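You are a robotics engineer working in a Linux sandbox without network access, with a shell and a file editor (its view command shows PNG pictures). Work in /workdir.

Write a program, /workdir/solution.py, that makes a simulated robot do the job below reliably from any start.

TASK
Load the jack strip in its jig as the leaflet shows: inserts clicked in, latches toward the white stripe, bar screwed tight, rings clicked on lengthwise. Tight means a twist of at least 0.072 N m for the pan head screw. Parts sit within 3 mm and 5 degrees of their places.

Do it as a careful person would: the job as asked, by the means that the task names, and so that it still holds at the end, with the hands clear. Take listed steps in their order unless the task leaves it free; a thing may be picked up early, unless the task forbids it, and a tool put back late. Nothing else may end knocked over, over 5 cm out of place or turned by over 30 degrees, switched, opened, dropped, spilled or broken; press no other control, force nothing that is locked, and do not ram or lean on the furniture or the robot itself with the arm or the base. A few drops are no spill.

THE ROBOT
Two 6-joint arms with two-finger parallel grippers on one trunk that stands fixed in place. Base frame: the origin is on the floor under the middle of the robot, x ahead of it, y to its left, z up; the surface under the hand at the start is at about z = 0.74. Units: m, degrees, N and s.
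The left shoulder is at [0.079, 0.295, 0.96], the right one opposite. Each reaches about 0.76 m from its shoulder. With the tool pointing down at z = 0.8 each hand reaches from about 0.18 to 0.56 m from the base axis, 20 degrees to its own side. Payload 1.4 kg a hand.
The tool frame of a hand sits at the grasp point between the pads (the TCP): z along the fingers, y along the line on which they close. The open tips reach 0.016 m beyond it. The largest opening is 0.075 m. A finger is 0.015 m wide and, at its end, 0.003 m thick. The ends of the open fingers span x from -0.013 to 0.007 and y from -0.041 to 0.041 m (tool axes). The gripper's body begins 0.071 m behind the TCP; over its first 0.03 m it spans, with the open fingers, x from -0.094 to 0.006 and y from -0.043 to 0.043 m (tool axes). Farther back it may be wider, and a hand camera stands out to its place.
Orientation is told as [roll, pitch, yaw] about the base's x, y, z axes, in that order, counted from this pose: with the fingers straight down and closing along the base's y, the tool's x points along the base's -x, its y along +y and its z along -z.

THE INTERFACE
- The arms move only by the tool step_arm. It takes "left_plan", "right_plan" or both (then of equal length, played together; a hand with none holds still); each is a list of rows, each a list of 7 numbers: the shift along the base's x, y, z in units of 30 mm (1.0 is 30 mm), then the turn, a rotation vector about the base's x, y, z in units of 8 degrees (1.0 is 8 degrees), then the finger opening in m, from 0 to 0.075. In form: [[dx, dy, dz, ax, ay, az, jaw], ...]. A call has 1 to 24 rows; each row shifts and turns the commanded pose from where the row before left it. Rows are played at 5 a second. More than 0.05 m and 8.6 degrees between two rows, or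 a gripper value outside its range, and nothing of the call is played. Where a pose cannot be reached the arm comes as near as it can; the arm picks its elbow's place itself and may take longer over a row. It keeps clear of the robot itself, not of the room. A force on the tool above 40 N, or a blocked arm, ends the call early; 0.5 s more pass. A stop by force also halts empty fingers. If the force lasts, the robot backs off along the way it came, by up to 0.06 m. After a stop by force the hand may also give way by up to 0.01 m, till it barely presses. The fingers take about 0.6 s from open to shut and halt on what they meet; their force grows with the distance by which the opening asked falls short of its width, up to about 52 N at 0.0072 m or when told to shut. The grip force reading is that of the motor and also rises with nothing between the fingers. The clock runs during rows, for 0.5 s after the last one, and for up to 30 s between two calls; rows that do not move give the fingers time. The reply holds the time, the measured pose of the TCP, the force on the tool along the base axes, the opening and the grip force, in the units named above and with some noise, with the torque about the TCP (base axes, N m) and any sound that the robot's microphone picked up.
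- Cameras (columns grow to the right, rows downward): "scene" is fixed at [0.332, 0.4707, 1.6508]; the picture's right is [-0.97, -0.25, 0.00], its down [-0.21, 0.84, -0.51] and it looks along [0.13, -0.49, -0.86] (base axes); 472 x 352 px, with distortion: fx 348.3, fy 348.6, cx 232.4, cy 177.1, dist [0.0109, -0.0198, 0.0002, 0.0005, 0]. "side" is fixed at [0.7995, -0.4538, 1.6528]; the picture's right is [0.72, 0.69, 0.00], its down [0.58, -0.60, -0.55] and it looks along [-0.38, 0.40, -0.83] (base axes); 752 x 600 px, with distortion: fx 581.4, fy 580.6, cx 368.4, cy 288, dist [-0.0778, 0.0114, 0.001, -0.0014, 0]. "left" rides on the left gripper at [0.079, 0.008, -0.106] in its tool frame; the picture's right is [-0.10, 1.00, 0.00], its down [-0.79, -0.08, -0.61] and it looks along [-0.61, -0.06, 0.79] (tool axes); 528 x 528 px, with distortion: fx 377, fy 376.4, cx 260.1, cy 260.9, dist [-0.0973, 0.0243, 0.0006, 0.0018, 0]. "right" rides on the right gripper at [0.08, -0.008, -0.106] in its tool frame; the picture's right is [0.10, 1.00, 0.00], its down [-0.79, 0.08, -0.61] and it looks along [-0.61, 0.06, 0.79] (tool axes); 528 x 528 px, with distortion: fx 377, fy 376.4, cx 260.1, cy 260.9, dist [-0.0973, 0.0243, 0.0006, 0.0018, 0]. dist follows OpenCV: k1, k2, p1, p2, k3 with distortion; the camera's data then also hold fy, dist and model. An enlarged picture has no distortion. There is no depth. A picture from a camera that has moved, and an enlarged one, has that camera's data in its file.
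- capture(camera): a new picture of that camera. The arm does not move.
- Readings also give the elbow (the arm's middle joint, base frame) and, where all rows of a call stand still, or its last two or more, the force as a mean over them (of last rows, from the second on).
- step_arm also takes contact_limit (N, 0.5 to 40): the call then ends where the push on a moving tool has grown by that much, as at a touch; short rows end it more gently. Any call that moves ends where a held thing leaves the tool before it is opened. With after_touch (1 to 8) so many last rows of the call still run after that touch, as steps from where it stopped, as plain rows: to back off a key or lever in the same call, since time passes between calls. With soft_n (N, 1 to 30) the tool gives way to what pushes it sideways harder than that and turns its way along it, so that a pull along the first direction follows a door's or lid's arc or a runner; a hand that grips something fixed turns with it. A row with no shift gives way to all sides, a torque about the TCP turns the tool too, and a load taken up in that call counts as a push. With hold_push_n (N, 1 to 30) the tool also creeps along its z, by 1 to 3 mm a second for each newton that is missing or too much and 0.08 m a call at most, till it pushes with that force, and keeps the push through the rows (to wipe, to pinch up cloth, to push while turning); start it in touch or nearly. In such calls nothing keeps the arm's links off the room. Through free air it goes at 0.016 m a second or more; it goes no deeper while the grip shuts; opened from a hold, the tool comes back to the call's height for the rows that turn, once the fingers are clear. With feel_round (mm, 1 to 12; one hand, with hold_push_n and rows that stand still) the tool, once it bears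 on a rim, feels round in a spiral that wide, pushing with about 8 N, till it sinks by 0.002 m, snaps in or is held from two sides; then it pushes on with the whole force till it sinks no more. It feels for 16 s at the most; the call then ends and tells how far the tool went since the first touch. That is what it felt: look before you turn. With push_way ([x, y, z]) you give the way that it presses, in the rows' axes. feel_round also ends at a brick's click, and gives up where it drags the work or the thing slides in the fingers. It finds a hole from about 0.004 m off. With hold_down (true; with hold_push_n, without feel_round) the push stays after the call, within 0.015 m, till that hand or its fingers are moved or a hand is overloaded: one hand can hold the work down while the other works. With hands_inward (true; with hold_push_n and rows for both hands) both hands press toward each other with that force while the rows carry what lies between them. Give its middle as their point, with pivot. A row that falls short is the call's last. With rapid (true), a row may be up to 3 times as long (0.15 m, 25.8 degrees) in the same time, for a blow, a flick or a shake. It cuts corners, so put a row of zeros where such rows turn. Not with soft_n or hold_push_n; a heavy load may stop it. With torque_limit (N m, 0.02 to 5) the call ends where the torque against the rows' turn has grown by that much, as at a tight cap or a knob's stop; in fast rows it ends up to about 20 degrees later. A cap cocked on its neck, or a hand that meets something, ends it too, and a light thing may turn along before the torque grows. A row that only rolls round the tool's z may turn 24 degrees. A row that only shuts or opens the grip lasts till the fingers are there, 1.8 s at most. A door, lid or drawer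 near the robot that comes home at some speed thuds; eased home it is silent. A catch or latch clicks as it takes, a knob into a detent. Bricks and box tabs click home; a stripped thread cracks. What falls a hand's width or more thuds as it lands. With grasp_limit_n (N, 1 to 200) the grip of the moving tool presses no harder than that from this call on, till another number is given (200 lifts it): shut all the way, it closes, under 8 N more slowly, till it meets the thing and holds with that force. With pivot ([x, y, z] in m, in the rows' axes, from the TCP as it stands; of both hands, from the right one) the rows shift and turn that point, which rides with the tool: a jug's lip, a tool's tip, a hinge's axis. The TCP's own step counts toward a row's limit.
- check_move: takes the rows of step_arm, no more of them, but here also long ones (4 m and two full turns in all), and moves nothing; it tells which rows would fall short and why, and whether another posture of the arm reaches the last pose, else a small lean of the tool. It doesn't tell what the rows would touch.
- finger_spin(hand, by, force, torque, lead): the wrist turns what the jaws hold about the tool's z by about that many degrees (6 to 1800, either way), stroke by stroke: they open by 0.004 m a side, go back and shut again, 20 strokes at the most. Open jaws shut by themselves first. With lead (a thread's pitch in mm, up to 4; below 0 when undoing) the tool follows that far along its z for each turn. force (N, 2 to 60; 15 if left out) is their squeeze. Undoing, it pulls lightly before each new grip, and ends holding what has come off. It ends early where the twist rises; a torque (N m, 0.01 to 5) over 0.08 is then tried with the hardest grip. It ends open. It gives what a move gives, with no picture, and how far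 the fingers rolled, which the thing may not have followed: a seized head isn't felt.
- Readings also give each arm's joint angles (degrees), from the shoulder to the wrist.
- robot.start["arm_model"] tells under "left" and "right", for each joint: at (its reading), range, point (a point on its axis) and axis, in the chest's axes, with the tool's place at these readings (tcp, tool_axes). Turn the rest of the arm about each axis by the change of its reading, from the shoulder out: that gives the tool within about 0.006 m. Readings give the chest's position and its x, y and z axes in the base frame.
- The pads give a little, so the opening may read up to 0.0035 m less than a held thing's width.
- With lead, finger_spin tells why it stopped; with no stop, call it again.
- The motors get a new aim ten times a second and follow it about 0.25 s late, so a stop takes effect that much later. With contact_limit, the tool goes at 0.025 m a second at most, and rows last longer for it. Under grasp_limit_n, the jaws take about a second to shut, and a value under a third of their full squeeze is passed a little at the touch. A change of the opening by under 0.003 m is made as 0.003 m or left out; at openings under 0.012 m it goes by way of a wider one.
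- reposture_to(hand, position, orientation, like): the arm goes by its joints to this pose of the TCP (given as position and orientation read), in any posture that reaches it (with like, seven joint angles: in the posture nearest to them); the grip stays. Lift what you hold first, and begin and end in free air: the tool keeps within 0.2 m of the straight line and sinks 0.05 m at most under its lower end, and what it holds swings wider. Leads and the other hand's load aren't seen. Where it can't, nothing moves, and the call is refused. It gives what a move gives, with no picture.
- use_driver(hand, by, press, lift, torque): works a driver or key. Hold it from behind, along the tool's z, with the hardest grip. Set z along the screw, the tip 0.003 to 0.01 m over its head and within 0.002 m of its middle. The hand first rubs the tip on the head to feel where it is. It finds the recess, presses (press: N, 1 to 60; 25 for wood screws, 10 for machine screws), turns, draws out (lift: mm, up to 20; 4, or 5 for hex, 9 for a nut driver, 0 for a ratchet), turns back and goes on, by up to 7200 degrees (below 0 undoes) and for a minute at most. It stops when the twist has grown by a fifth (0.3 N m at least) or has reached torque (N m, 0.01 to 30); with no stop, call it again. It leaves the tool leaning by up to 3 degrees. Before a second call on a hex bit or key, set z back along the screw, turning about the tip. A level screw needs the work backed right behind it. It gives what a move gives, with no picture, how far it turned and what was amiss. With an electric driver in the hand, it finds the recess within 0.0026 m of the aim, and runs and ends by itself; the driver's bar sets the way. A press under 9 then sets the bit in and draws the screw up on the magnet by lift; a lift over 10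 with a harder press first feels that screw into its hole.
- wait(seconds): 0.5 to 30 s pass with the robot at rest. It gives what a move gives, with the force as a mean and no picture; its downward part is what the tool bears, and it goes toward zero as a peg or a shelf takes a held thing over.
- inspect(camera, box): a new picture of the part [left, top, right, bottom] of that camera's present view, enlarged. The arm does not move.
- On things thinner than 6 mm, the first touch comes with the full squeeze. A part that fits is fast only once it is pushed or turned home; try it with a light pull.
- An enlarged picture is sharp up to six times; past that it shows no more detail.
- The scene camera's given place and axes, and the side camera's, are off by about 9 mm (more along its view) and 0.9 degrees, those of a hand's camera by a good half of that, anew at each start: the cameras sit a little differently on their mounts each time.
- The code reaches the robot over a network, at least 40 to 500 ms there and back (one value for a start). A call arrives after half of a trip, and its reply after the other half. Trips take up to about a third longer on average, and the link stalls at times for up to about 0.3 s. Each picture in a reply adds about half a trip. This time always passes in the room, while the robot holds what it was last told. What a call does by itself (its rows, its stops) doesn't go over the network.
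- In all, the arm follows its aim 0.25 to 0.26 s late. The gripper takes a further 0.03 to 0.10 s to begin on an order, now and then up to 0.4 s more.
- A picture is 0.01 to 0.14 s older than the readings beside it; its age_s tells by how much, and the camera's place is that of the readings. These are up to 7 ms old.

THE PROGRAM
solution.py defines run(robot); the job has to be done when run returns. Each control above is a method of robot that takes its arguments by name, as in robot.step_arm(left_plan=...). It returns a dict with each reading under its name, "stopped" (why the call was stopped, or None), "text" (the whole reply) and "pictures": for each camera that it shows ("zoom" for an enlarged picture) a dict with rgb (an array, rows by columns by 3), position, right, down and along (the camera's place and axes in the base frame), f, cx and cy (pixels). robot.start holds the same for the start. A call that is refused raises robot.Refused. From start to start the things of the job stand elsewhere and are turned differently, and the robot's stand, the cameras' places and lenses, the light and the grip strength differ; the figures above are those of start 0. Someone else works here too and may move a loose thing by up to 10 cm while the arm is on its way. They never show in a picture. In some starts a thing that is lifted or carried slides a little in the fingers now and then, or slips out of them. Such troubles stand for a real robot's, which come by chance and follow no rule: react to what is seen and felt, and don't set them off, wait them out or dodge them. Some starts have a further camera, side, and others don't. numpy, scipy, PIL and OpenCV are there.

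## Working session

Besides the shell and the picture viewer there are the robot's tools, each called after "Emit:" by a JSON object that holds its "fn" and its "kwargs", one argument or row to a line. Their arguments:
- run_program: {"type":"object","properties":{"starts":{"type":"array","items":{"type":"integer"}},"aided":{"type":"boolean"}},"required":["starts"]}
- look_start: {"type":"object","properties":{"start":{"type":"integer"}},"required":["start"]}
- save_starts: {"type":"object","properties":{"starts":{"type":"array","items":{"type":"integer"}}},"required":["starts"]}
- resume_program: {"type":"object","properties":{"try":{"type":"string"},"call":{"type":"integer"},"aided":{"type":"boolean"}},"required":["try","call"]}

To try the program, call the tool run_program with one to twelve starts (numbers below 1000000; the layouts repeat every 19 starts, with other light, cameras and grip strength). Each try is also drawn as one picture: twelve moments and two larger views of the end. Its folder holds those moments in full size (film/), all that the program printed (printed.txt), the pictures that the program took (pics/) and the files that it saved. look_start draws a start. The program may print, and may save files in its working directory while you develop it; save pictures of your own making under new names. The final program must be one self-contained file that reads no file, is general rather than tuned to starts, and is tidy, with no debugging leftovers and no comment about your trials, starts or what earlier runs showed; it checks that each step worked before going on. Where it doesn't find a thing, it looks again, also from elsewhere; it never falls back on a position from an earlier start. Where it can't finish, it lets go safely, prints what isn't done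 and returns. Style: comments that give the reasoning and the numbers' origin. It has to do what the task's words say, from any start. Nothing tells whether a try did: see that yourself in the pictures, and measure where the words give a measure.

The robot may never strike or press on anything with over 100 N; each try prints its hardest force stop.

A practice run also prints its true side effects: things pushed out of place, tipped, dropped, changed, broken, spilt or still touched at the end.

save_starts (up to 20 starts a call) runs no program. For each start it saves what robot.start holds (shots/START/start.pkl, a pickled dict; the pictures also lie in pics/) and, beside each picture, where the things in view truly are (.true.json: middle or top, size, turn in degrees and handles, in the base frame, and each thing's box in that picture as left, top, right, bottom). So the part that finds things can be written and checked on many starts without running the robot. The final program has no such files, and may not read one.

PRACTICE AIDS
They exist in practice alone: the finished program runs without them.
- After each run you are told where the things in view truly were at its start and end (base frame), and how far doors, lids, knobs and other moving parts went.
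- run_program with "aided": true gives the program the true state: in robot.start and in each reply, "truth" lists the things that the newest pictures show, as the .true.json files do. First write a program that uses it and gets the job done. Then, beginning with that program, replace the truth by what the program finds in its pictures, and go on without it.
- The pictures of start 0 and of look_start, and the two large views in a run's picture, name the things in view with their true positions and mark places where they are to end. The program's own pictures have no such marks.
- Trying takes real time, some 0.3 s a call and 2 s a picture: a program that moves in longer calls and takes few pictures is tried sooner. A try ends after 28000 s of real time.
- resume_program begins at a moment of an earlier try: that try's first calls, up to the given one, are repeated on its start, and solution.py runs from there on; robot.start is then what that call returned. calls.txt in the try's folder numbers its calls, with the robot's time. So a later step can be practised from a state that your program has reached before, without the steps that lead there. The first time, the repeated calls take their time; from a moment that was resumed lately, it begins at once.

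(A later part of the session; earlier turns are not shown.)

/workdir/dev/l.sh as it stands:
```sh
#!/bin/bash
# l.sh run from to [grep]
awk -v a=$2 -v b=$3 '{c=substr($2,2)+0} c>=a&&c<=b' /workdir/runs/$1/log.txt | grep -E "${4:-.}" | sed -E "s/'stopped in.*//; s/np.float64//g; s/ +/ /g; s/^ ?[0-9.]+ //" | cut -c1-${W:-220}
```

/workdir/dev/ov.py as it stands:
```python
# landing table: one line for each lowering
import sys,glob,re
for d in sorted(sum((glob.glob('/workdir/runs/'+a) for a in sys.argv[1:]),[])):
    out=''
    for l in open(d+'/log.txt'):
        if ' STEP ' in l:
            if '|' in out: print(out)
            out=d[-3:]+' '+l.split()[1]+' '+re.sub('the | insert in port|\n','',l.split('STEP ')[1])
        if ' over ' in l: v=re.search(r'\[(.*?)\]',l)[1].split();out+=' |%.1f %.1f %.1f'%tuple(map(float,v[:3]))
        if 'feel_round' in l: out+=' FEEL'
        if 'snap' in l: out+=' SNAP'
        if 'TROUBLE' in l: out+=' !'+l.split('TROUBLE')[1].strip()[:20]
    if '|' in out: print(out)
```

```bash
cd /workdir/dev; for a in "44 399 408" "45 424 434" "45 474 482" "42 1622 1635"; do set -- $a; echo "== $1"; W=130 ./l.sh 019_start$1 $2 $3 | grep -vE "fit tie|line_up|travel" | sed -E 's/ jaw.*//' | head -22; done;  W=150 ./l.sh 019_start45 392 412 "held|gripped"
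```

```text
== 44
c399 over [0.07 0.91 4.82 0.12 0.08 0.18]
c400 TRUE red alarm jack [0.506, -0.01, 0.776] -90.00 1
c400 TRUE green fiber coupler [0.505, 0.008, 0.779] -89.00 4
c400 mv r 2 [-0.4 -0. 33.1] lag [0.4 1.6 1.1 0.4 0.1 0.3] F [8.3 4.3 2.8] T [-0.08, -0.06, -0.03]
c401 over [-0.18 1.11 1.51 0.3 -0.11 0.18]
c402 TRUE green fiber coupler [0.505, 0.008, 0.779] -90.00 4
c402 mv r 4 [-0.5 -0.1 31.5] lag [0.5 1.5 4.7 0.4 0.2 0.1] F [5.2 2.3 7.1] T [-0.15, -0.1, -0.04]
c403 TRUE red alarm jack [0.506, -0.011, 0.776] -90.00 1
c403 TRUE green fiber coupler [0.506, 0.008, 0.778] -90.00 5
c403 mv r 4 [-1.6 0.9 30.1] lag [-0.5 2.5 8.3 1.1 0.4 -0.1] F [ 3.4 1. 10.8] T [-0.27, -0.15, 0.0]
c404 mv r 4 [-1.9 1.1 29.3] lag [-0.7 2.7 12.5 1.1 0.6 -0.2] F [-7.1 -3.7 15.8] T [-0.31, -0.3, -0.01]
c405 mv r 4 [-1.9 1.1 28. ] lag [-0.6 2.7 16.3 1.2 0.7 -0.2] F [-2.8 -2.5 22. ] T [-0.62, -0.28, 0.02]
c406 mv r 4 [-2.5 1.2 26.7] lag [-1.1 2.8 20. 1.6 1. -0.3] F [-2.8 -4.8 27.1] T [-0.59, -0.26, 0.05]
c407 TRUE red alarm jack [0.506, -0.011, 0.776] -90.00 0
c407 mv r 4 [-4. 0.9 22.9] lag [-2.6 2.5 21.3 1.6 1.4 -0.4] F [-2.8 -6.1 29. ] T [-0.57, -0.25, 0.12]
c408 TRUE red alarm jack [0.506, -0.011, 0.776] -91.00 0
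c408 TRUE green fiber coupler [0.506, 0.008, 0.779] -90.00 4
c408 mv r 4 [-0.4 0.9 32.7] lag [ 0.6 2.4 0.9 0.8 0.4 -0.2] F [-10.6 -4.4 0.6] T [0.05, 0.0, -0.06]
c408 TROUBLE it did not click
c408 STEP the green insert in port 5 1
== 45
c424 TRUE green fiber coupler [0.505, -0.088, 0.782] -90.00 1
c424 mv r 2 [ 0.1 -87.4 35.4] lag [-0.7 1.1 0.5 0.1 0.1 0. ] F [-4.1 -2.9 1.2] T [-0.03, -0.04, -0.03]
c425 over [ 0.11 -0.04 5.43 0.02 -0.33 0.23]
c426 TRUE blue data jack [0.504, -0.029, 0.776] -90.00 0
c426 TRUE green fiber coupler [0.504, -0.088, 0.779] -90.00 0
c426 mv r 2 [ -0.3 -88.2 32.8] lag [-0.9 0.5 -0.3 0.1 0.1 0.2] F [3.7 2.4 0. ] T [0.01, 0.0, 0.01]
c427 over [-0.2 -0.12 2.64 -0.02 -0.24 0.27]
c428 TRUE green fiber coupler [0.505, -0.088, 0.779] -90.00 1
c428 mv r 4 [ 0.2 -88.2 30.8] lag [-0.5 0.3 3.3 0.1 0.1 0.1] F [5.3 3.8 7.7] T [0.15, 0.15, -0.01]
c429 TRUE green fiber coupler [0.504, -0.088, 0.778] -90.00 1
c429 TRUE yellow phone jack [0.504, -0.068, 0.776] -90.00 2
c429 mv r 4 [ -0.3 -88.2 29.8] lag [-1. 0.3 7.3 0.1 0.1 0.2] F [-5.8 -3.5 9.5] T [0.23, 0.04, -0.01]
c430 mv r 4 [ -0.4 -88.8 28.5] lag [-1.1 -0.3 11. 0. 0.1 0.1] F [-4.7 -2.1 16. ] T [0.24, 0.17, 0.06]
c431 mv r 4 [ -0.8 -88.2 27.5] lag [-1.5 0.3 15. 0. 0.1 0.2] F [-4.7 -1.8 20.5] T [0.36, 0.19, 0.06]
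c432 mv r 4 [ -2.2 -89.8 25.2] lag [-2.9 -1.2 17.7 -0.2 0.3 0.2] F [-2. -1.1 26.8] T [0.41, 0.39, 0.03]
c433 mv r 4 [ -2.7 -90.9 22.2] lag [-3.4 -2.3 19.7 -0.4 0.5 0.1] F [-3.4 -1.3 28.9] T [0.48, 0.29, 0.1]
c434 mv r 4 [ 0.1 -87.3 32.3] lag [-0.6 1.1 -0.2 -0.1 0. 0.2] F [-8. -5.1 0.6] T [-0.03, -0.02, 0.04]
c434 TROUBLE it did not click
c434 STEP the green insert in port 10 1
== 45
c474 TRUE green fiber coupler [0.505, -0.088, 0.78] -90.00 0
c474 mv r 5 [ 0.4 -88.1 33.2] lag [-0.4 -0.8 2.7 0.2 0.1 0. ] F [-1.1 -1.6 1.2] T [-0.01, 0.04, 0.03]
c475 over [ 0.27 0.39 3.55 0.31 -0.18 0.07]
c476 mv r 4 [ -0.1 -88.1 30.8] lag [-0.5 -1.2 5.1 0. 0.3 0. ] F [-7. -4.7 5.7] T [0.19, 0.05, 0.0]
c477 mv r 4 [ -0.6 -88. 29.4] lag [-1. -1.1 8.7 0. 0.2 0. ] F [-2.4 -1.2 12.8] T [0.27, 0.18, 0.04]
c478 TRUE yellow phone jack [0.505, -0.068, 0.776] -91.00 1
c478 mv r 4 [ -0.8 -87.8 28.7] lag [-1.1 -0.8 12.9 -0.2 0.4 0. ] F [-6.9 -3. 17.2] T [0.36, 0.17, 0.04]
c479 mv r 4 [ -1. -88.6 27.7] lag [-1.3 -1.6 17. -0.2 0.3 -0.1] F [ 0.6 0.5 22.5] T [0.39, 0.41, 0.02]
c480 mv r 4 [ -2.7 -89.1 25.4] lag [-3. -2. 19.6 -0.4 0.6 0.1] F [-1. -0.6 27.9] T [0.56, 0.31, 0.07]
c481 mv r 4 [ -4. -89.2 21.6] lag [-4.2 -2. 20.8 -0.6 0.8 0.1] F [ 0.5 -0.8 30.2] T [0.55, 0.47, 0.06]
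c482 mv r 4 [ 0.2 -87.5 31.8] lag [-0.3 -0.6 1. -0.3 0.4 0. ] F [-9.7 -5.1 1.3] T [0.0, -0.02, 0.01]
c482 TROUBLE it did not click
c482 STEP the green insert in port 10 3
== 42
c1622 mv r 1 [-1. 43.7 85.3] lag [ 0.7 -1.4 -2.7 -0.3 -0.1 -0. ] F [ 3.4 2.5 -0.2] T [-0.04, -0.03, 0.02]
c1623 fit held p597 ring [ -0.4 49.4 49.2 0.4 -0.3 -89.7] 0.67 [-0.01 -0.06 0.03 0.09 -0.01 -0.18] [18.67 2.8 30.91]
c1624 TRUE orange cable ring [0.505, 0.051, 0.834] 90.00 3
c1624 mv r 1 [-0.8 44. 86.2] lag [ 0.6 -0.7 -2.5 -0.3 -0.5 0.1] F [-2.2 -0.8 -2.4] T [0.0, -0.1, -0.01]
c1625 fit held p599 ring [ 0.2 51.5 49.4 1.9 0.7 -89.4] 0.71 [-0.97 -0.06 1.66 0.04 -1.56 -0.29] [17.7 2.74 32.56]
c1626 TRUE orange cable ring [0.506, 0.05, 0.839] 90.00 2
c1626 mv r 1 [-0.6 44. 90.7] lag [ 0.6 0.4 1.5 0.4 -0.6 0.1] F [-7.1 -4.2 -0.2] T [0.08, -0.02, 0.06]
c1627 TRUE orange cable ring [0.505, 0.049, 0.826] 90.00 2
c1627 mv r 7 [-1.1 43.5 77.6] lag [ 0.1 -0.1 1.7 0.1 -0.1 0.2] F [-6.4 -4.3 2. ] T [0.03, -0.03, 0.04]
c1628 over [ 0.27 0.32 2.54 0.79 -0.11 0.07]
c1629 TRUE orange cable ring [0.506, 0.049, 0.826] 90.00 2
c1629 mv r 4 [ 0.2 41.5 77.7] lag [ 0.2 -0.4 5.8 0.4 0.1 0.2] F [-7.4 -5. 6.7] T [-0.11, -0.08, 0.03]
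c1630 TRUE cable support bar [0.506, 0.0, 0.809] -90.00 0
c1630 TRUE blue data jack [0.506, 0.03, 0.775] -90.00 0
c1630 TRUE yellow phone jack [0.506, 0.068, 0.776] -90.00 0
c1630 TRUE white coax coupler [0.506, 0.049, 0.778] -91.00 0
c1630 TRUE red alarm jack [0.506, -0.009, 0.776] -89.00 0
c1630 TRUE blue data jack [0.506, 0.088, 0.776] -90.00 0
c1630 TRUE green fiber coupler [0.506, 0.01, 0.777] -90.00 0
c1630 TRUE orange cable ring [0.506, 0.049, 0.826] 90.00 3
c1630 TRUE pan head screw [0.505, -0.112, 0.804] -160.00 0
c1630 mv r 4 [-0.2 42.6 76.4] lag [-0.2 0.7 9.5 1. 0.2 0.3] F [ 1.3 -2.1 12.6] T [-0.19, -0.03, 0.03]
c401 gripped [-0.7 0.48 0.14 0.08 -0.02 -0.09]
c403 fit held p222 green [ -93.6 -356.9 -9. -0.7 0.2 -16.9] 0.56 [ 0.68 0.15 -1.15 0.44 -0.04 0.07] [ 3.32 0.15 37.36]
c405 fit held p224 green [ -0.3 -91.8 27.5 0.1 0.8 0. ] 0.64 [-0.42 0.15 0.51 -0.23 -0.19 -0.28] [ 2.9 0.3 37.87]
c407 fit held p226 green [ 0.2 -89. 28.3 0.3 0.4 -0.1] 0.66 [ 0.54 -0.11 -0.79 0.07 -0.07 0.35] [ 3.44 0.18 37.08]
c409 fit held p228 green [ 0.4 -86.6 28.9 0.3 0.1 0.1] 0.67 [ 0.18 -0.08 -0.3 0.05 -0.05 -0.02] [ 3.62 0.1 36.78]
```

```bash
cd /workdir/dev; for s in 35 37 38 42 44; do echo "== $s"; awk '/STEP the bar 0/{p=1} /STEP the left screw 0/{p=0} p' ../runs/019_start$s/log.txt | grep -E "STEP|TROUBLE|take |leaving|over |RELEASED|fit (bar|spot|adopt) p[0-9]+ bar" | sed -E "s/np.float64//g; s/ +/ /g; s/^ ?[0-9.]+ //; s/([0-9]\.[0-9]{2})[0-9]+/\1/g" | cut -c1-110 | head -44; done
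```

```text
== 35
c475 STEP the bar 0
c475 take bar inf left 16.10 [180. -0. 1.]
c475 TROUBLE no hand can get a grip on it
c475 STEP the bar 1
c499 fit adopt p282 bar [ 51.6 193.4 -32.9 0.1 0.1 91.3] 0.61 0.92
c511 take bar 18.14 left 16.10 [ 0. -10. 1.]
c513 fit bar p289 bar [ 53.5 193. -29.8 -0. -0.1 91.6] 0.57 [ 1.97 -0.31 3.15 0. -0.16 0.29]
c515 fit spot p290 bar [ 56. 192.7 -29.9 -0.4 -0.4 91.3] 0.70 [ 2.43 -0.3 -0.09 0.01 -0.45 -0.27]
c521 leaving [(inf), (10.24)]
c529 take bar 5.72 left 16.10 [ -0. -20. -90.]
c531 fit bar p292 bar [-165.1 73.4 -29.8 -0.1 0. 0.4] 0.59 [-1.06 2.52 0.21 0.05 -0.02 0.3 ]
c533 fit spot p293 bar [-165.6 69.8 -30.9 -1.4 -0. 0. ] 0.73 [-0.5 -3.56 -1.11 -1.3 -0.02 -0.36]
c538 leaving [(2.36), (10.62)]
c552 over [ 1. -1.78 2.09 -0.59 -0.32 -0.16]
c554 over [ 1.01 -1.78 2.13 -0.72 -0.59 -0.16]
c556 over [ 1.02 -1.78 2.2 -0.94 -0.98 -0.16]
c558 over [ 1.01 -1.78 2.21 -1.01 -1.13 -0.16]
c558 TROUBLE it missed its pockets
c558 STEP the bar 2
c562 leaving [(0.97), (9.82)]
c585 over [ 0.61 0.92 2.39 0.17 -0.13 -0.02]
c587 over [ 0.65 1.03 1.55 0.18 -0.22 -0. ]
c589 over [ 0.66 1.07 1.54 0.21 -0.3 0.01]
c591 over [ 0.66 1.11 1.5 0.34 -0.44 0.04]
c591 TROUBLE it missed its pockets
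c591 STEP the bar 3
c595 leaving [(1.04), (9.85)]
c612 over [-0.22 -0.63 3.61 -0.38 -0.25 0.15]
c614 over [-0.19 -0.58 3.6 -0.41 -0.33 0.15]
c616 over [ 0.86 0.85 -0.12 -0.34 -0.32 -0.03]
c623 fit spot p364 bar [-1. -0.2 35.9 0.2 -0.4 0.2] 0.51 [-1.03 -0.18 0.64 0.22 -0.36 0.17]
c623 RELEASED bar [-1.03 -0.18 0.64 0.22 -0.36 0.17] False
== 37
c646 STEP the bar 0
c646 take bar inf left 16.10 [180. 0. 174.]
c646 TROUBLE no hand can get a grip on it
c646 STEP the bar 1
c673 fit adopt p424 bar [-16.4 230.6 -31. 0.2 -0. -96.2] 0.54 0.79
c683 take bar 8.90 left 16.10 [ 0. -25. -6.]
c686 fit bar p430 bar [-17.1 229. -31.5 0.5 -0.2 -96.4] 0.51 [-0.66 -1.6 -0.43 0.09 -0.31 -0.14]
c688 fit spot p431 bar [-12.9 226.4 -32.2 -0.8 -2.2 -95.8] 0.65 [ 4.22 -2.61 -0.77 -2.13 -0.3 0.51]
c694 leaving [(4.87), (12.51)]
c710 over [-0.18 -3.05 4.34 -0.7 -0.26 -0.38]
c712 over [-0.17 -2.85 4.33 -1.11 -0.75 -0.27]
c714 over [-0.15 -2.91 4.28 -1.6 -0.84 -0.23]
c716 over [-0.07 -3.36 4.2 -2.36 -1.17 -0.09]
c716 TROUBLE it missed its pockets
c716 STEP the bar 2
c720 leaving [(4.58), (16.44)]
c742 over [0.8 1.01 3.26 0.06 0.42 0.32]
c744 over [ 0.95 0.99 2.66 -0.08 0.4 0.18]
c746 over [ 0.91 1.76 2.64 -0.11 0.25 0.18]
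c748 over [0.42 0.97 1.7 0.2 0.07 0.05]
c748 TROUBLE it missed its pockets
c748 STEP the bar 3
c752 leaving [(4.58), (15.66)]
c775 over [-0.11 -1.04 -0.2 -0.13 -0. -0.11]
c782 fit spot p506 bar [ -0.2 0.5 35.3 -0.4 1.2 179.4] 0.50 [-0.19 0.54 0.04 -0.77 -0.27 -0.61]
c782 RELEASED bar [-0.19 0.54 0.04 -0.77 -0.27 -0.61] False
== 38
c544 STEP the bar 0
c544 take bar 9.78 left 16.10 [ -0. -25. 1.]
c546 fit bar p315 bar [-43.9 204.7 -29.9 0.1 0.1 91.3] 0.58 [ 3.97 -1.89 1.57 0.03 0.06 -0.15]
c548 fit spot p316 bar [-44. 203.8 -29.9 -1. 0.4 91.6] 0.73 [-0.17 -0.88 -0.07 -0.87 -0.52 0.33]
c553 leaving [(1.81), (10.92)]
c554 TROUBLE the left arm was stopped on its way
c554 STEP the bar 1
c563 fit adopt p319 bar [-46.8 201.1 -31.8 -0.4 0. 91.2] 0.73 0.90
c563 take bar 11.01 left 16.10 [ -0. -25. 1.]
c565 fit bar p320 bar [-45.4 199.7 -30. -0.5 -0.1 91. ] 0.59 [ 1.45 -1.44 1.77 0.05 -0.17 -0.28]
c567 fit spot p321 bar [-44. 199.9 -30. -1.2 -0. 91.3] 0.73 [ 1.39 0.25 -0.03 -0.53 -0.41 0.32]
c572 leaving [(1.66), (10.86)]
c591 over [ 0.5 -0.11 3.46 -0.17 -0.3 -0.14]
c593 over [ 0.55 -0.35 1.75 -0.15 -0.22 -0.12]
c595 over [ 0.53 -0. 0.56 -0.18 -0.27 -0.09]
c602 fit spot p346 bar [-0.8 1. 35.8 -0.6 -0.3 -0.6] 0.50 [-0.85 0.97 0.48 -0.64 -0.31 -0.58]
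c602 RELEASED bar [-0.85 0.97 0.48 -0.64 -0.31 -0.58] False
c602 TROUBLE an end is not down in its pocket
c602 STEP the bar 2
c639 take bar 2.21 right 16.10 [ -0. -24. 90.]
c642 fit bar p362 bar [-1.9 1.6 36.6 -0.6 -0.5 -0.5] 0.48 [-1.01 0.62 0.84 0.09 -0.16 0.06]
c644 fit spot p364 bar [ 0.2 -1.4 36.1 0.2 0.3 -0.1] 0.57 [ 2.03 -3. -0.49 0.72 0.79 0.45]
c654 leaving [(2.20), (11.14)]
c670 over [ 0.3 0.07 4.6 0.29 -0.93 -0.05]
c672 over [ 1.16 1.09 2.23 0.37 -1.03 -0.05]
c674 over [ 1.07 0.97 1.08 0.52 -1.34 -0.06]
c681 fit spot p387 bar [ 0.4 -2.7 36.5 0.1 -0.3 0.9] 0.48 [ 0.37 -2.74 1.16 0.12 -0.27 0.92]
c681 RELEASED bar [ 0.37 -2.74 1.16 0.12 -0.27 0.92] False
c681 TROUBLE an end is not down in its pocket
c681 STEP the bar 3
c717 take bar 2.22 left 16.10 [ 0. -25. -89.]
c720 fit bar p402 bar [-1.5 -3.8 37.9 0.1 -0.4 1. ] 0.49 [-1.9 -1.06 1.4 0.01 -0.1 0.04]
c722 fit spot p404 bar [ 0.4 -1. 37.1 -1.2 -0.4 0.2] 0.54 [ 1.98 2.82 -0.75 -1.29 -0.03 -0.8 ]
c728 leaving [(1.82), (12.60)]
c744 over [ 1.04 -0.23 2.13 -0.33 -0.42 0.1 ]
c746 over [ 1.15 -0.32 0.35 -0.51 -0.56 0.17]
c753 fit spot p425 bar [-0.5 0.3 35.6 -0.3 -0.3 -0.3] 0.50 [-0.54 0.29 0.33 -0.27 -0.32 -0.28]
c753 RELEASED bar [-0.54 0.29 0.33 -0.27 -0.32 -0.28] False
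== 42
c536 STEP the bar 0
c536 take bar inf left 16.10 [180. -0. 161.]
c536 TROUBLE no hand can get a grip on it
c536 STEP the bar 1
c560 fit adopt p331 bar [ 21.6 196.9 -34.4 0. 0.2 -109.1] 0.48 0.81
c572 take bar inf left 16.10 [180. -0. 161.]
c572 TROUBLE no hand can get a grip on it
c572 STEP the bar 2
c584 fit adopt p342 bar [ 23.6 199.5 -34.4 0. -0.2 -108.4] 0.47 0.86
c610 take bar inf left 16.10 [-180. 0. 162.]
c610 TROUBLE no hand can get a grip on it
c610 STEP the bar 3
c634 fit adopt p362 bar [ 20.3 197.4 -33.8 -0.1 0.2 -109.1] 0.52 0.70
c646 take bar 19.00 left 16.10 [ 0. -5. -19.]
c649 fit bar p369 bar [ 25. 196.6 -30.4 0.2 0. -109. ] 0.52 [ 4.71 -0.83 3.39 0.05 -0.28 0.08]
c651 fit spot p370 bar [ 26.5 196.1 -30.3 0.6 -0.5 -108.8] 0.70 [ 1.45 -0.47 0.15 -0.18 -0.53 0.19]
c657 leaving [(inf), (10.39)]
c664 take bar 2.41 right 16.10 [ 0. -25. 90.]
c669 fit bar p372 bar [-176.9 0.2 -28.5 -0.3 -0.2 -180. ] 0.57 [-2.28 3.03 -0.14 -0.02 -0.08 0.21]
c671 fit spot p373 bar [-176.1 0.7 -29.1 -0.3 0.8 -180. ] 0.65 [ 0.76 0.47 -0.61 0.62 0.03 -0. ]
c677 leaving [(2.25), (10.93)]
c689 over [ 0.69 -1.44 1.94 0.33 0.03 0.07]
c691 over [ 0.73 -1.35 1.33 0.4 0.01 0.05]
c693 over [ 0.74 -1.36 1.34 0.43 -0.05 0.03]
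c695 over [ 0.75 -1.35 1.33 0.41 -0.02 0.02]
c695 TROUBLE it missed its pockets
c695 STEP the bar 4
c699 leaving [(1.45), (12.57)]
c717 over [ 0.73 2.68 3.37 1.03 -0.39 0.01]
c719 over [ 0.59 2.75 3.35 1.33 -1.02 0.02]
c721 over [ 0.51 2.81 3.38 1.74 -1.63 0.01]
c723 over [ 0.46 2.87 3.33 2.18 -1.72 0.03]
c723 TROUBLE it missed its pockets
c723 STEP the bar 5
c727 leaving [(1.83), (12.65)]
c739 over [ 0.81 3.06 2.86 0.59 -0.3 -0.12]
c741 over [ 0.72 3.07 2.91 0.82 -0.78 -0.13]
c743 over [ 0.68 3.11 2.98 1.22 -1.41 -0.11]
c745 over [ 0.69 3.17 2.96 2.07 -1.65 0.05]
c745 TROUBLE it missed its pockets
c745 STEP the bar 6
c749 leaving [(101.88), (12.44)]
c756 take bar 3.50 right 16.10 [ -0. -25. 90.]
c758 fit bar p435 bar [-172.3 -3.3 -28.4 -0.6 -0.4 180. ] 0.57 [ 1.27 -3.06 0.31 -0. -0.05 -0.16]
== 44
c562 STEP the bar 0
c562 take bar 19.16 left 16.10 [ 0. -5. -20.]
c566 fit bar p314 bar [ 52.4 190.4 -29.6 -0.1 0.6 -110.1] 0.50 [ 5.76 -0.65 4.61 0.21 0.13 0.16]
c568 fit spot p315 bar [ 53.1 192.4 -29.5 -0.1 0.5 -109.9] 0.07 [ 0.7 2.04 0.02 -0.05 0. 0.2 ]
c568 TROUBLE it is no longer where it was seen
c568 STEP the bar 1
c577 fit adopt p317 bar [ 11.1 239.2 -35.1 0.6 -0. -109.8] 0.58 0.92
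c577 take bar inf left 16.10 [180. 0. 160.]
c577 TROUBLE no hand can get a grip on it
c577 STEP the bar 2
c589 fit adopt p322 bar [ 8.3 237.1 -31.1 0. 0.2 -109.9] 0.51 0.87
c613 take bar 7.39 left 16.10 [ 0. -20. -20.]
c616 fit bar p334 bar [ 10. 235.3 -31. 0.3 0.2 -110. ] 0.50 [ 1.72 -1.87 0.07 0.12 -0.17 -0.14]
c618 fit spot p335 bar [ 10.5 235.3 -30.2 0.2 0.3 -109.9] 0.67 [0.54 0.07 0.9 0.02 0.16 0.17]
c623 leaving [(1.61), (9.98)]
c650 over [-1.99 -1.54 4.01 -0.89 0.27 0.12]
c652 over [-1.92 -1.49 3.98 -0.91 0.43 0.14]
c654 over [-1.89 -1.5 3.93 -0.92 0.72 0.15]
c656 over [-1.82 -1.58 3.87 -1.3 1.02 0.26]
c656 TROUBLE it missed its pockets
c656 STEP the bar 3
c660 leaving [(3.56), (10.19)]
c688 over [-0.01 0. 0.37 -0.43 0.06 0.13]
c695 fit spot p396 bar [ -0.3 -0.1 35.7 -0.3 0.4 179.8] 0.51 [-0.32 -0.06 0.41 -0.25 -0.2 -0.17]
c695 RELEASED bar [-0.32 -0.06 0.41 -0.25 -0.2 -0.17] False
```

```bash
cd /workdir/dev; for a in "42 728 741" "37 702 712"; do set -- $a; echo "== $1"; W=140 ./l.sh 019_start$1 $2 $3 | grep -vE "travel|TRUE (blue|red|yel|green|white|jack|pan|ora)" | sed -E 's/ T \[.*//; s/cable support //' ; done; W=260 ./l.sh 019_start38 552 555 "mv|TRUE cable"; grep "c554 " ../runs/019_start38/log.txt | grep mv | cut -c180-520
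```

```text
== 42
c728 TRUE bar [0.505, -0.002, 0.824] -90.00 1
c728 mv r 6 [-1.5 -4.6 68.4] lag [-1.4 0.2 2.3 -0. 0. 0.2] F [-0.3 -0.6 1.6]
c729 TRUE bar [0.505, -0.002, 0.823] -90.00 1
c729 fit tie p417 strip [-1.6 3.2 0.7 0.1 -0.4 0.1] 0.66 [-1.9 3.06 0.72]
c729 fit held p418 bar [ 0. -3.7 50.1 -0.6 -1.7 -180. ] 0.64 [ 0.09 0.04 0.4 -0.04 0.96 0.02] [ 2.55 0.01 17.79]
c729 line_up miss [-0.03 3.72 -0.75 1.06 -0.4 -0.05]
c730 TRUE bar [0.504, -0.001, 0.82] -90.00 1
c730 mv r 1 [ 0.1 -6.5 64.3] lag [-1.7 -1.1 -0.7 -0.5 0.3 0.3] F [4.2 2. 0.7]
c731 fit tie p419 strip [ 0.1 0.2 0.4 0.1 -0.3 0. ] 0.67 [-0.1 0.13 0.39]
c731 fit held p420 bar [ -0.3 -2.8 46.1 -1.3 -1.3 -179.9] 0.63 [-0.01 -0.04 -0.02 -0.11 0.02 0.06] [ 2.54 -0.04 17.78]
c731 line_up miss [ 0.29 2.84 3.2 0.85 -0.83 -0.11]
c732 TRUE bar [0.504, 0.001, 0.819] -90.00 1
c732 mv r 1 [ 1. -5. 63.9] lag [-1. -0.9 -2.8 -0.4 0.3 0. ] F [12.1 5.9 -1.8]
c733 fit tie p421 strip [ 0.4 0.1 0.4 0.1 -0.1 -0. ] 0.66 [0.34 0.08 0.44]
c733 fit held p422 bar [ -0. -0.6 45.5 0.7 0.5 179.9] 0.64 [ 0.17 0.04 -0.25 0. 0.08 0. ] [ 2.72 -0. 17.53]
c733 line_up miss [ 0.04 0.6 3.84 0.33 -0.43 0.1 ]
c734 TRUE bar [0.505, 0.002, 0.822] -90.00 1
c734 mv r 1 [ 1.4 -4.2 65.8] lag [-0.3 -0.4 -3.3 -0.4 0.4 0.1] F [-0.5 -0.7 -3.5]
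c735 fit tie p423 strip [ 0.3 0.1 0.1 -0. -0.1 -0. ] 0.65 [0.24 0.09 0.06]
c735 fit held p424 bar [ 0.9 0.9 47.8 0.4 -0.1 179.9] 0.60 [-0.52 0.07 0.83 0.02 -0.28 -0.03] [ 2.19 0.07 18.36]
c735 line_up miss [-0.91 -0.86 1.52 -0.05 -0.24 0.09]
c736 TRUE bar [0.505, 0.002, 0.818] -90.00 1
c736 mv r 2 [ 0.6 -4.3 61.9] lag [-0.9 -0.4 -1.1 -0.4 0.4 0.1] F [3.3 1.5 0.1]
c737 fit tie p425 strip [-0.2 -0.5 -0.5 -0. 0.1 -0. ] 0.66 [-0.11 -0.49 -0.5 ]
c737 fit held p426 bar [ 0.4 0.2 45. 0.5 0.4 179.9] 0.63 [ 0.45 -0.02 -0.68 -0.08 0.25 0.05] [ 2.64 0.05 17.67]
c737 line_up miss [-0.38 -0.2 -1.73 0.23 -0.3 0.07]
c738 TRUE bar [0.506, 0.005, 0.812] -90.00 1
c738 mv r 6 [ 1.6 -1.6 55.1] lag [0.1 1.8 2.3 0.2 0.2 0.1] F [4.8 1.7 3.1]
c739 fit tie p427 strip [ 0.4 -0.4 -0.4 -0.1 0.4 0. ] 0.66 [ 0.64 -0.33 -0.42]
c739 over [ 0.81 3.06 2.86 0.59 -0.3 -0.12]
c740 mv r 4 [ 1.8 -3.5 55.2] lag [ 1.8 2.8 3.5 0.4 -0.1 -0.3] F [7.6 4.5 5.7]
c741 fit tie p429 strip [ 0.8 -2.1 -0.5 -0. 0.2 -0.2] 0.66 [ 0.97 -2.07 -0.54]
c741 over [ 0.72 3.07 2.91 0.82 -0.78 -0.13]
== 37
c702 fit tie p439 strip [ 0.4 -0.5 0.2 -0.1 0.1 0. ] 0.70 [ 0.56 -0.47 0.16]
c702 fit held p440 bar [ -1.7 0.1 47.8 0.3 -0. 179.7] 0.59 [-0.13 -0.12 0.25 0.14 -0.08 -0.07] [ 4.39 0.44 16.47]
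c702 line_up miss [ 1.71 -0.08 1.53 -0.03 -0.2 0.29]
c703 TRUE bar [0.505, -0.004, 0.824] -90.00 5
c703 mv l 1 [ 0.6 1.4 67.5] lag [-0.2 1.3 0.6 0.4 0. -0.1] F [-0.3 0.4 -1.4]
c704 fit tie p441 strip [ 0. 0.3 -0.2 0. 0.1 0.1] 0.64 [ 0.09 0.25 -0.24]
c704 fit held p442 bar [ 0.6 -1.1 50.9 -0.5 0.4 179.7] 0.51 [-0.01 -0.03 0.05 -0.03 0.02 0.04] [ 4.38 0.41 16.52]
c704 line_up miss [-0.6 1.14 -1.62 0.26 0.33 0.34]
c705 TRUE bar [0.505, -0.004, 0.819] -90.00 5
c705 mv l 2 [ 0.2 0.3 62.4] lag [-0.5 0.4 1.2 0.3 0.1 -0.2] F [-0.1 0.4 1.2]
c706 fit tie p443 strip [-0.6 0.1 -0.3 0. -0.1 -0.1] 0.67 [-0.67 0.12 -0.3 ]
c706 fit held p444 bar [ 0.7 -2.2 45.7 -0.4 0.5 179.7] 0.51 [-0.18 0.02 0.25 -0.06 -0.11 -0.01] [ 4.2 0.44 16.77]
c706 line_up miss [-0.71 2.23 -2.37 0.33 0.24 0.3 ]
c707 TRUE bar [0.504, -0.003, 0.816] -90.00 5
c707 mv l 1 [ 0.6 2.3 60.3] lag [-0.4 1.4 0.3 0.3 0.2 -0.1] F [ 1.2 -1. 0.2]
c708 fit tie p445 strip [ 1.4 1. 0. -0. 0.1 0.1] 0.65 [1.44 1.04 0.04]
c708 fit held p446 bar [ -0.7 -0.6 43.3 -0. 0.2 179.8] 0.52 [ 0.16 0.05 -0.26 0.1 0.07 -0.09] [ 4.36 0.49 16.51]
c708 line_up miss [ 0.67 0.56 -0.01 0.12 0. 0.26]
c709 TRUE bar [0.504, -0.005, 0.812] -91.00 5
c709 mv l 5 [-0.2 -0.5 55.6] lag [ 0.3 -0.4 4.6 -0.2 0.1 -0.3] F [3.3 0. 6.7]
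c710 fit tie p447 strip [ 0. 0.4 -1.3 0. 0.2 0. ] 0.69 [ 0.15 0.42 -1.3 ]
c710 over [-0.18 -3.05 4.34 -0.7 -0.26 -0.38]
c711 mv l 4 [-0.2 0.2 56.5] lag [ 0.3 -2.3 5.6 -0.5 -0.3 -0.4] F [ 4.5 -2.2 9. ]
c712 fit tie p449 strip [ 0.2 0.7 -0.2 0.1 0.1 0.1] 0.68 [ 0.25 0.61 -0.21]
c712 over [-0.17 -2.85 4.33 -1.11 -0.75 -0.27]
c552 TRUE cable support bar [0.458, 0.204, 0.768] 1.00 0
c552 mv l 5 [-50.6 203.6 11.8] lag [-1.4 -0.4 -1.1 0.1 0.3 0. ] F [ 2.5 -1.3 -3.5] T [-0.01, -0.03, 0.01] jaw 15.40 52.10 
c554 TRUE cable support bar [0.459, 0.2, 0.746] 1.00 0
c554 mv l 25 [-47.4 202.2 72.5] lag [-51. 199.1 5. 0.8 0.2 91. ] F [ 0.5 0.1 -1.2] T [0.01, 0.01, 0.01] jaw 0.00 40.00 stopped in row 3 (left hand): the held thing left the tool; the commanded pose is now the measured one [
c555 mv l 3 [-47.4 202.2 72.5] lag [ 0. -0. 0. 0. 0. 0.] F [0.3 0.4 0. ] T [0.01, -0.04, 0.01] jaw 0.00 39.50 
thing left the tool; the commanded pose is now the measured one ['stopped in row 3 (left hand): the held thing left the tool; the commanded pose is now the measured one']
```

```bash
cd /workdir/dev; python3 ov.py '019*' | grep -i ring | cut -c1-170 | head -60
```

```text
t35 c1344 left ring 0 |-0.8 1.6 3.0 SNAP
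t35 c1368 right ring 0 |-1.0 0.3 7.2 |-1.0 0.3 7.2 |-1.0 0.3 7.2 |-1.0 0.4 7.2 FEEL |0.8 1.4 7.2 !it missed its hole
t35 c1397 right ring 1 |0.5 0.0 7.2 |0.5 0.1 7.2 |0.5 0.0 7.2 |0.5 0.0 7.2 FEEL |0.2 0.8 7.2 !it missed its hole
t35 c1426 right ring 2 |0.5 0.6 7.2 |0.5 0.6 7.2 |0.4 0.6 7.2 |0.4 0.6 7.2 FEEL |-0.3 0.2 7.3 !it missed its hole
t35 c1458 right ring 3 |1.1 0.3 7.1 |1.1 0.3 7.1 |1.1 0.3 7.1 |1.1 0.3 7.1 FEEL |0.9 0.3 7.1 !it missed its hole
t35 c1488 right ring 4 |0.6 0.5 7.2 |0.6 0.5 7.2 |0.6 0.5 7.2 |0.6 0.5 7.3 FEEL |0.7 0.6 7.3 !it missed its hole
t35 c1517 right ring 5 |0.2 0.3 7.2 |0.1 0.3 7.2 |0.2 0.3 7.2 |0.2 0.3 7.2 FEEL |0.1 0.5 7.2 !it missed its hole
t35 c1547 right ring 6 |0.7 0.8 7.1 |0.7 0.8 7.1 |0.7 0.8 7.1 |0.7 0.9 7.1 FEEL |-0.3 0.4 7.1 !it missed its hole
t35 c1576 right ring 7 |-0.3 1.1 7.1 |-0.2 1.1 7.1 |-0.2 1.1 7.1 |-0.3 1.1 7.1 FEEL |-1.1 0.8 7.1 !it missed its hole
t35 c1606 right ring 8 |1.1 -0.3 7.2 |1.1 -0.4 7.1 |1.1 -0.5 7.1 |1.1 -0.5 7.0 FEEL SNAP
t36 c1170 left ring 0 |-0.4 -0.5 6.8 |-0.3 -0.1 6.8 |-0.3 -0.1 6.9 |0.5 0.3 6.8 FEEL SNAP
t36 c1211 right ring 0 |-1.2 -1.0 1.7 SNAP
t37 c1574 left ring 0 |-0.3 -0.0 7.0 |0.3 1.0 5.6 |0.2 1.2 3.5 SNAP
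t37 c1613 right ring 0 |0.4 -0.1 6.3 |0.5 -0.3 6.1 |0.6 -0.6 5.9 |0.7 -0.7 5.8 FEEL |1.4 -1.3 0.8 SNAP
t38 c1449 left ring 0 |-0.8 -0.6 7.1 |-0.7 -0.4 7.2 |-0.5 -0.2 7.2 |-0.5 -0.2 7.2 FEEL |-1.6 2.2 1.1 SNAP
t38 c1483 right ring 0 |-0.9 0.6 7.5 |-0.9 0.6 7.5 |-0.9 0.6 7.5 |-0.8 0.6 7.5 FEEL |-0.2 0.9 7.5 !it missed its hole
t38 c1519 right ring 1 |-1.7 -1.4 1.9 SNAP
t39 c1927 left ring 0 |-1.2 0.1 6.8 |-1.2 0.1 6.8 |-0.8 0.4 6.8 |-0.3 0.9 6.8 FEEL |2.7 2.9 6.8 !it missed its hole
t39 c1966 left ring 1 |-0.8 -1.0 7.0 |-0.6 -0.6 7.0 |0.4 0.3 7.0 |0.5 0.4 7.0 FEEL |-0.3 3.1 1.1 SNAP
t39 c2008 right ring 0 |-0.7 -0.8 1.3 SNAP
t40 c1316 left ring 0 |-1.5 -0.9 6.7 |-0.6 -0.1 6.8 |-0.3 0.2 6.8 |-0.3 0.2 6.8 FEEL SNAP
t40 c1350 right ring 0 |-0.6 1.1 7.0 |-0.6 1.1 7.0 |-0.6 1.1 7.0 |-0.6 1.2 7.0 FEEL |-0.3 1.2 7.0 !it missed its hole
t40 c1393 right ring 1 |-1.9 -0.8 3.5 SNAP
t42 c1593 left ring 0 |0.3 0.3 2.5 !it did not click
t42 c1635 left ring 1 |-0.5 0.1 2.4 SNAP
t42 c1671 right ring 0 |0.1 -0.8 1.2 SNAP
t43 c1366 left ring 0 |-0.4 -0.5 7.0 |-0.4 -0.5 7.0 |-0.0 -0.1 7.0 |-0.0 -0.0 6.9 FEEL |-0.9 2.7 1.2 SNAP
t43 c1412 right ring 0 |-1.2 -1.3 1.8 SNAP
t44 c1471 left ring 0 |-0.3 0.0 2.4 SNAP
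t44 c1499 right ring 0 |0.3 -0.3 7.0 |0.6 -0.7 6.6 |0.6 -0.8 6.6 |0.6 -0.8 6.5 FEEL |0.9 -1.3 1.4 SNAP
t45 c1385 left ring 0 |-0.8 -0.4 6.8 |-0.2 1.6 5.9 |-1.3 1.9 2.0 SNAP
t45 c1417 right ring 0 |-0.1 0.3 7.7 |-0.1 0.3 7.7 |-0.1 0.3 7.7 |-0.1 0.4 7.6 FEEL |-0.0 0.7 7.6 !it missed its hole
t45 c1454 right ring 1 |-0.7 -0.8 7.0 |-0.8 -0.8 6.9 |-0.8 -0.8 6.9 |-0.8 -0.9 6.9 FEEL |4.6 2.1 7.9 !it missed its hole
t45 c1483 right ring 2 |-0.9 -0.7 6.5 |-0.9 -0.7 6.5 |-1.0 -0.7 6.5 |-1.0 -0.7 6.5 FEEL SNAP
t46 c1226 left ring 0 |-0.4 0.4 6.5 |-0.4 0.4 6.5 |-0.4 0.4 6.5 |-0.4 0.4 6.5 FEEL |1.1 1.3 6.5 !it missed its hole
t46 c1261 left ring 1 |-0.5 0.5 6.5 |-0.5 0.5 6.6 |-0.5 0.5 6.6 |-0.5 0.6 6.6 FEEL SNAP
t46 c1306 right ring 0 |-1.6 -1.1 1.4 SNAP
```

```bash
cd /workdir/dev; W=150 ./l.sh 019_start35 1368 1398 | grep -vE "travel|TRUE (blue|red|yel|green|white|pan)" | sed -E 's/ T \[.*jaw/ jaw/; s/cable support //; s/orange cable //' | head -60; grep -h "feel_round" ../runs/019_start35/log.txt | tail -9 | sed -E 's/.*feel_round.: 3.//' | cut -c1-250
```

```text
c1368 mv r 0 [-2.2 42.9 97.6] lag [ 0. 0.1 -0.3 0.1 0. 0. ] F [-4.6 -2.1 -1.1] jaw 18.00 0.10 reset 
c1368 STEP the right ring 0
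c1368 take ring 1.62 right 12.00 [ 0. -21. 1.]
c1369 mv r 22 [ 92.3 -296.5 40.3] lag [-0.9 -0.4 1.1 0. -0.1 0.4] F [5.3 0.2 0.5] jaw 24.00 0.00 
c1370 fit holder p491 ring holder [ 96.7 -269.8 -19.8 0.1 0.1 -179.9] 0.67 [-1. 0.55 -0.08 -0.25 1.18 -0.21]
c1371 fit spot p492 ring [ 95.9 -295.3 -24.8 -0. 0.2 179.9] 0.66 [-0.34 0.02 0.23 -0.25 0.07 -0.71]
c1372 mv r 2 [ 92.1 -295.1 26. ] lag [-0.3 0.1 1.4 0.4 -0.1 0.4] F [-8.9 0.3 0.1] jaw 24.00 0.10 
c1373 mv r 3 [ 91.3 -295.3 14.6] lag [-1.3 0. 0.5 0.1 0. 0.4] F [-9.6 -0.7 1.6] jaw 24.00 0.00 
c1373 at grip [-1.15 -0.07 0.03 -0.16 0.1 0.19]
c1374 TRUE ring [0.6, -0.296, 0.762] 0.00 4
c1374 mv r 4 [ 91.8 -295.5 14.4] lag [-0.8 -0.2 0.3 0.1 0. 0.3] F [-7. 0.3 -0.2] jaw 11.20 52.00 
c1374 gripped [-0.64 -0.26 -0.17 -0.06 0.1 0.13]
c1375 TRUE ring [0.6, -0.296, 0.783] 0.00 4
c1375 mv r 5 [ 91.4 -295.4 36.8] lag [-1.1 -0.2 -2.8 -0.1 0.3 0. ] F [-0.8 -0.5 -3.4] jaw 11.20 52.00 
c1376 fit held p493 ring [ 96.3 -293.8 -2. 0.2 -4.7 178.4] 0.77 [-1.31 1.72 -0.23 -2.46 0.04 2.57] [ 8.23 1.72 38.04]
c1376 leaving [(4.239388921291338)]
c1377 TRUE ring [0.505, -0.053, 0.84] 91.00 1
c1377 mv r 24 [ -1. -54.8 93.4] lag [-0.7 -1. -1.5 -0.3 0.1 -0.5] F [4.7 1.5 0.7] jaw 11.20 51.80 
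c1378 fit tie p494 strip [-1.3 2.2 0.2 0.2 -1. 0.2] 0.71 [-2. 1.93 -0.01]
c1378 fit held p495 ring [ 1.8 -52.7 54.6 -1.2 0.6 -90.4] 0.81 [ 0.14 0.03 -0.21 -0.16 -0.09 -0.18] [ 8.37 1.76 37.83]
c1378 line_up miss [-1.8 4.15 1.68 0.4 -1.16 0.43]
c1379 TRUE ring [0.504, -0.05, 0.839] 91.00 0
c1379 mv r 1 [ 0.2 -53.8 93.8] lag [-0.6 -1.1 -2. -0.3 0.3 -0.4] F [7.6 2.2 0.7] jaw 11.20 51.70 
c1380 fit tie p496 strip [ 0.5 -0.2 0.4 0. -0.4 -0. ] 0.72 [ 0.15 -0.17 0.37]
c1380 fit held p497 ring [ 0.7 -49.9 54.5 -0.9 0.6 -90.1] 0.79 [ 0.05 0.01 -0.11 -0.03 -0.02 0.05] [ 8.42 1.76 37.72]
c1380 line_up miss [-0.72 1.25 1.77 0.2 -0.91 0.11]
c1381 TRUE ring [0.503, -0.049, 0.841] 91.00 1
c1381 mv r 1 [ -0.9 -52.7 94.7] lag [-1.1 -0.7 -1.5 -0.1 0.4 -0.1] F [9.1 4.3 0.9] jaw 11.20 52.50 
c1382 fit tie p498 strip [-0.1 0.1 0.1 -0. -0.1 0. ] 0.71 [-0.2 0.12 0.07]
c1382 fit held p499 ring [ 0.1 -48.7 55.9 -0.1 0.5 -89.9] 0.83 [-0.14 -0.01 0.1 0.04 -0.12 -0.03] [ 8.28 1.75 37.82]
c1382 line_up miss [-0.14 0.1 0.37 -0.21 -0.4 -0.14]
c1383 TRUE ring [0.503, -0.048, 0.837] 91.00 1
c1383 mv r 2 [ -0.4 -51.9 90.1] lag [-0.9 0.2 -0. 0. 0.1 -0. ] F [3.1 1.4 1. ] jaw 11.20 51.90 
c1384 TRUE ring [0.503, -0.048, 0.837] 92.00 1
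c1384 fit tie p500 strip [-0.2 0.2 -0.7 -0. -0. -0. ] 0.72 [-0.18 0.21 -0.7 ]
c1384 fit held p501 ring [ 0.8 -47.5 51.9 -0.1 0.3 -89.9] 0.80 [-0.01 0.02 0.22 -0.07 0.19 0.13] [ 8.27 1.77 38.04]
c1384 line_up miss [-0.76 -1.13 -1.57 -0.16 -0.28 -0.1 ]
c1385 TRUE ring [0.502, -0.049, 0.835] 92.00 1
c1385 mv r 1 [ -1. -52.3 89.3] lag [-1.2 0.5 -0.7 0. 0.5 -0. ] F [4.8 2.2 1. ] jaw 11.20 51.50 
c1386 fit tie p502 strip [ 0.1 0. 0.5 0. -0. 0. ] 0.72 [0.07 0.03 0.5 ]
c1386 fit held p503 ring [ -0.4 -48. 49.9 -0.3 0.4 -89.9] 0.83 [ 0.06 -0. -0.11 -0.02 -0.03 -0. ] [ 8.33 1.76 37.93]
c1386 line_up miss [ 0.41 -0.58 0.36 -0.1 -0.43 -0.13]
c1387 TRUE ring [0.502, -0.049, 0.832] 92.00 1
c1387 mv r 5 [ -1.8 -53.1 84. ] lag [-2.1 -0.3 3.1 0. 0.4 -0. ] F [6.3 3.1 7.4] jaw 11.20 51.70 
c1388 fit tie p504 strip [ 0. -0.7 -1.3 -0. 0.1 -0.1] 0.71 [ 0.04 -0.62 -1.31]
c1388 over [-1.02 0.34 7.2 0.17 0.3 0.12]
c1389 mv r 2 [ -1.5 -53. 85.1] lag [-2.7 -0.4 4.3 0. 0.4 -0. ] F [-7.3 -3.7 4.4] jaw 11.20 51.90 
c1390 fit tie p506 strip [ 0.4 -0.4 -0.4 -0. 0. -0.1] 0.71 [ 0.35 -0.43 -0.35]
c1390 over [-1.02 0.34 7.22 0.16 0.31 0.12]
c1391 TRUE ring [0.502, -0.049, 0.832] 91.00 1
c1391 mv r 2 [ -1.8 -53.2 85. ] lag [-3.7 -0.7 5.4 -0. 0.5 -0. ] F [-8.5 -3.7 7.3] jaw 11.20 52.50 
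c1392 fit tie p508 strip [ 0.1 -0.6 -0.6 -0. 0.1 -0.1] 0.71 [ 0.08 -0.59 -0.57]
c1392 over [-1. 0.35 7.2 0.12 0.41 0.04]
c1393 mv r 2 [ -1.3 -53.4 85.4] lag [-4.1 -1.1 6.7 -0.1 0.6 -0. ] F [-6.2 -3.2 7.4] jaw 11.20 51.90 
c1394 fit tie p510 strip [ 0.5 -1. 0.1 -0. -0. -0.1] 0.71 [ 0.47 -0.95 0.14]
c1394 over [-1. 0.36 7.2 0.1 0.44 0.04]
c1395 TRUE ring [0.503, -0.048, 0.832] 91.00 1
c1395 mv r 4 [ -0.3 -51.6 86.8] lag [-2.5 -0.2 1.3 0. 0.5 -0.1] F [-5.3 -2. 0.1] jaw 11.20 52.20 
c1396 TRUE ring [0.504, -0.048, 0.832] 90.00 1
c1396 mv r 11 [ -1.2 -48.4 85. ] lag [-3.4 3. -0.6 -0.7 0.5 -0.9] F [-7.3 -5.4 10.1] jaw 11.20 52.30 {'hold_push_n': 28, 'push_wa
  ['the right tool went since the first touch: [0.0002, 0.0007, 0.0001]']
  ['the right tool went since the first touch: [0.0003, 0.0005, 0.0]']
  ['the right tool went since the first touch: [0.0002, 0.0005, 0.0]']
  ['the right tool went since the first touch: [0.0003, 0.0005, 0.0]']
  ['the right tool went since the first touch: [0.0002, 0.0005, 0.0]']
  ['the right tool went since the first touch: [0.0001, 0.0005, 0.0]']
  ['the right tool went since the first touch: [0.0002, 0.0006, 0.0001]']
  ['the right tool went since the first touch: [0.0, 0.0006, 0.0]']
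 stopped in row 11 (right hand): it sank and bears again, or is held from two sides; the commanded pose is now the measured one ['the right tool went since the first touch: [0.0007, -0.0015, -0.0068]', 'heard: snap', 'stopped in row 11 (right hand): 
```

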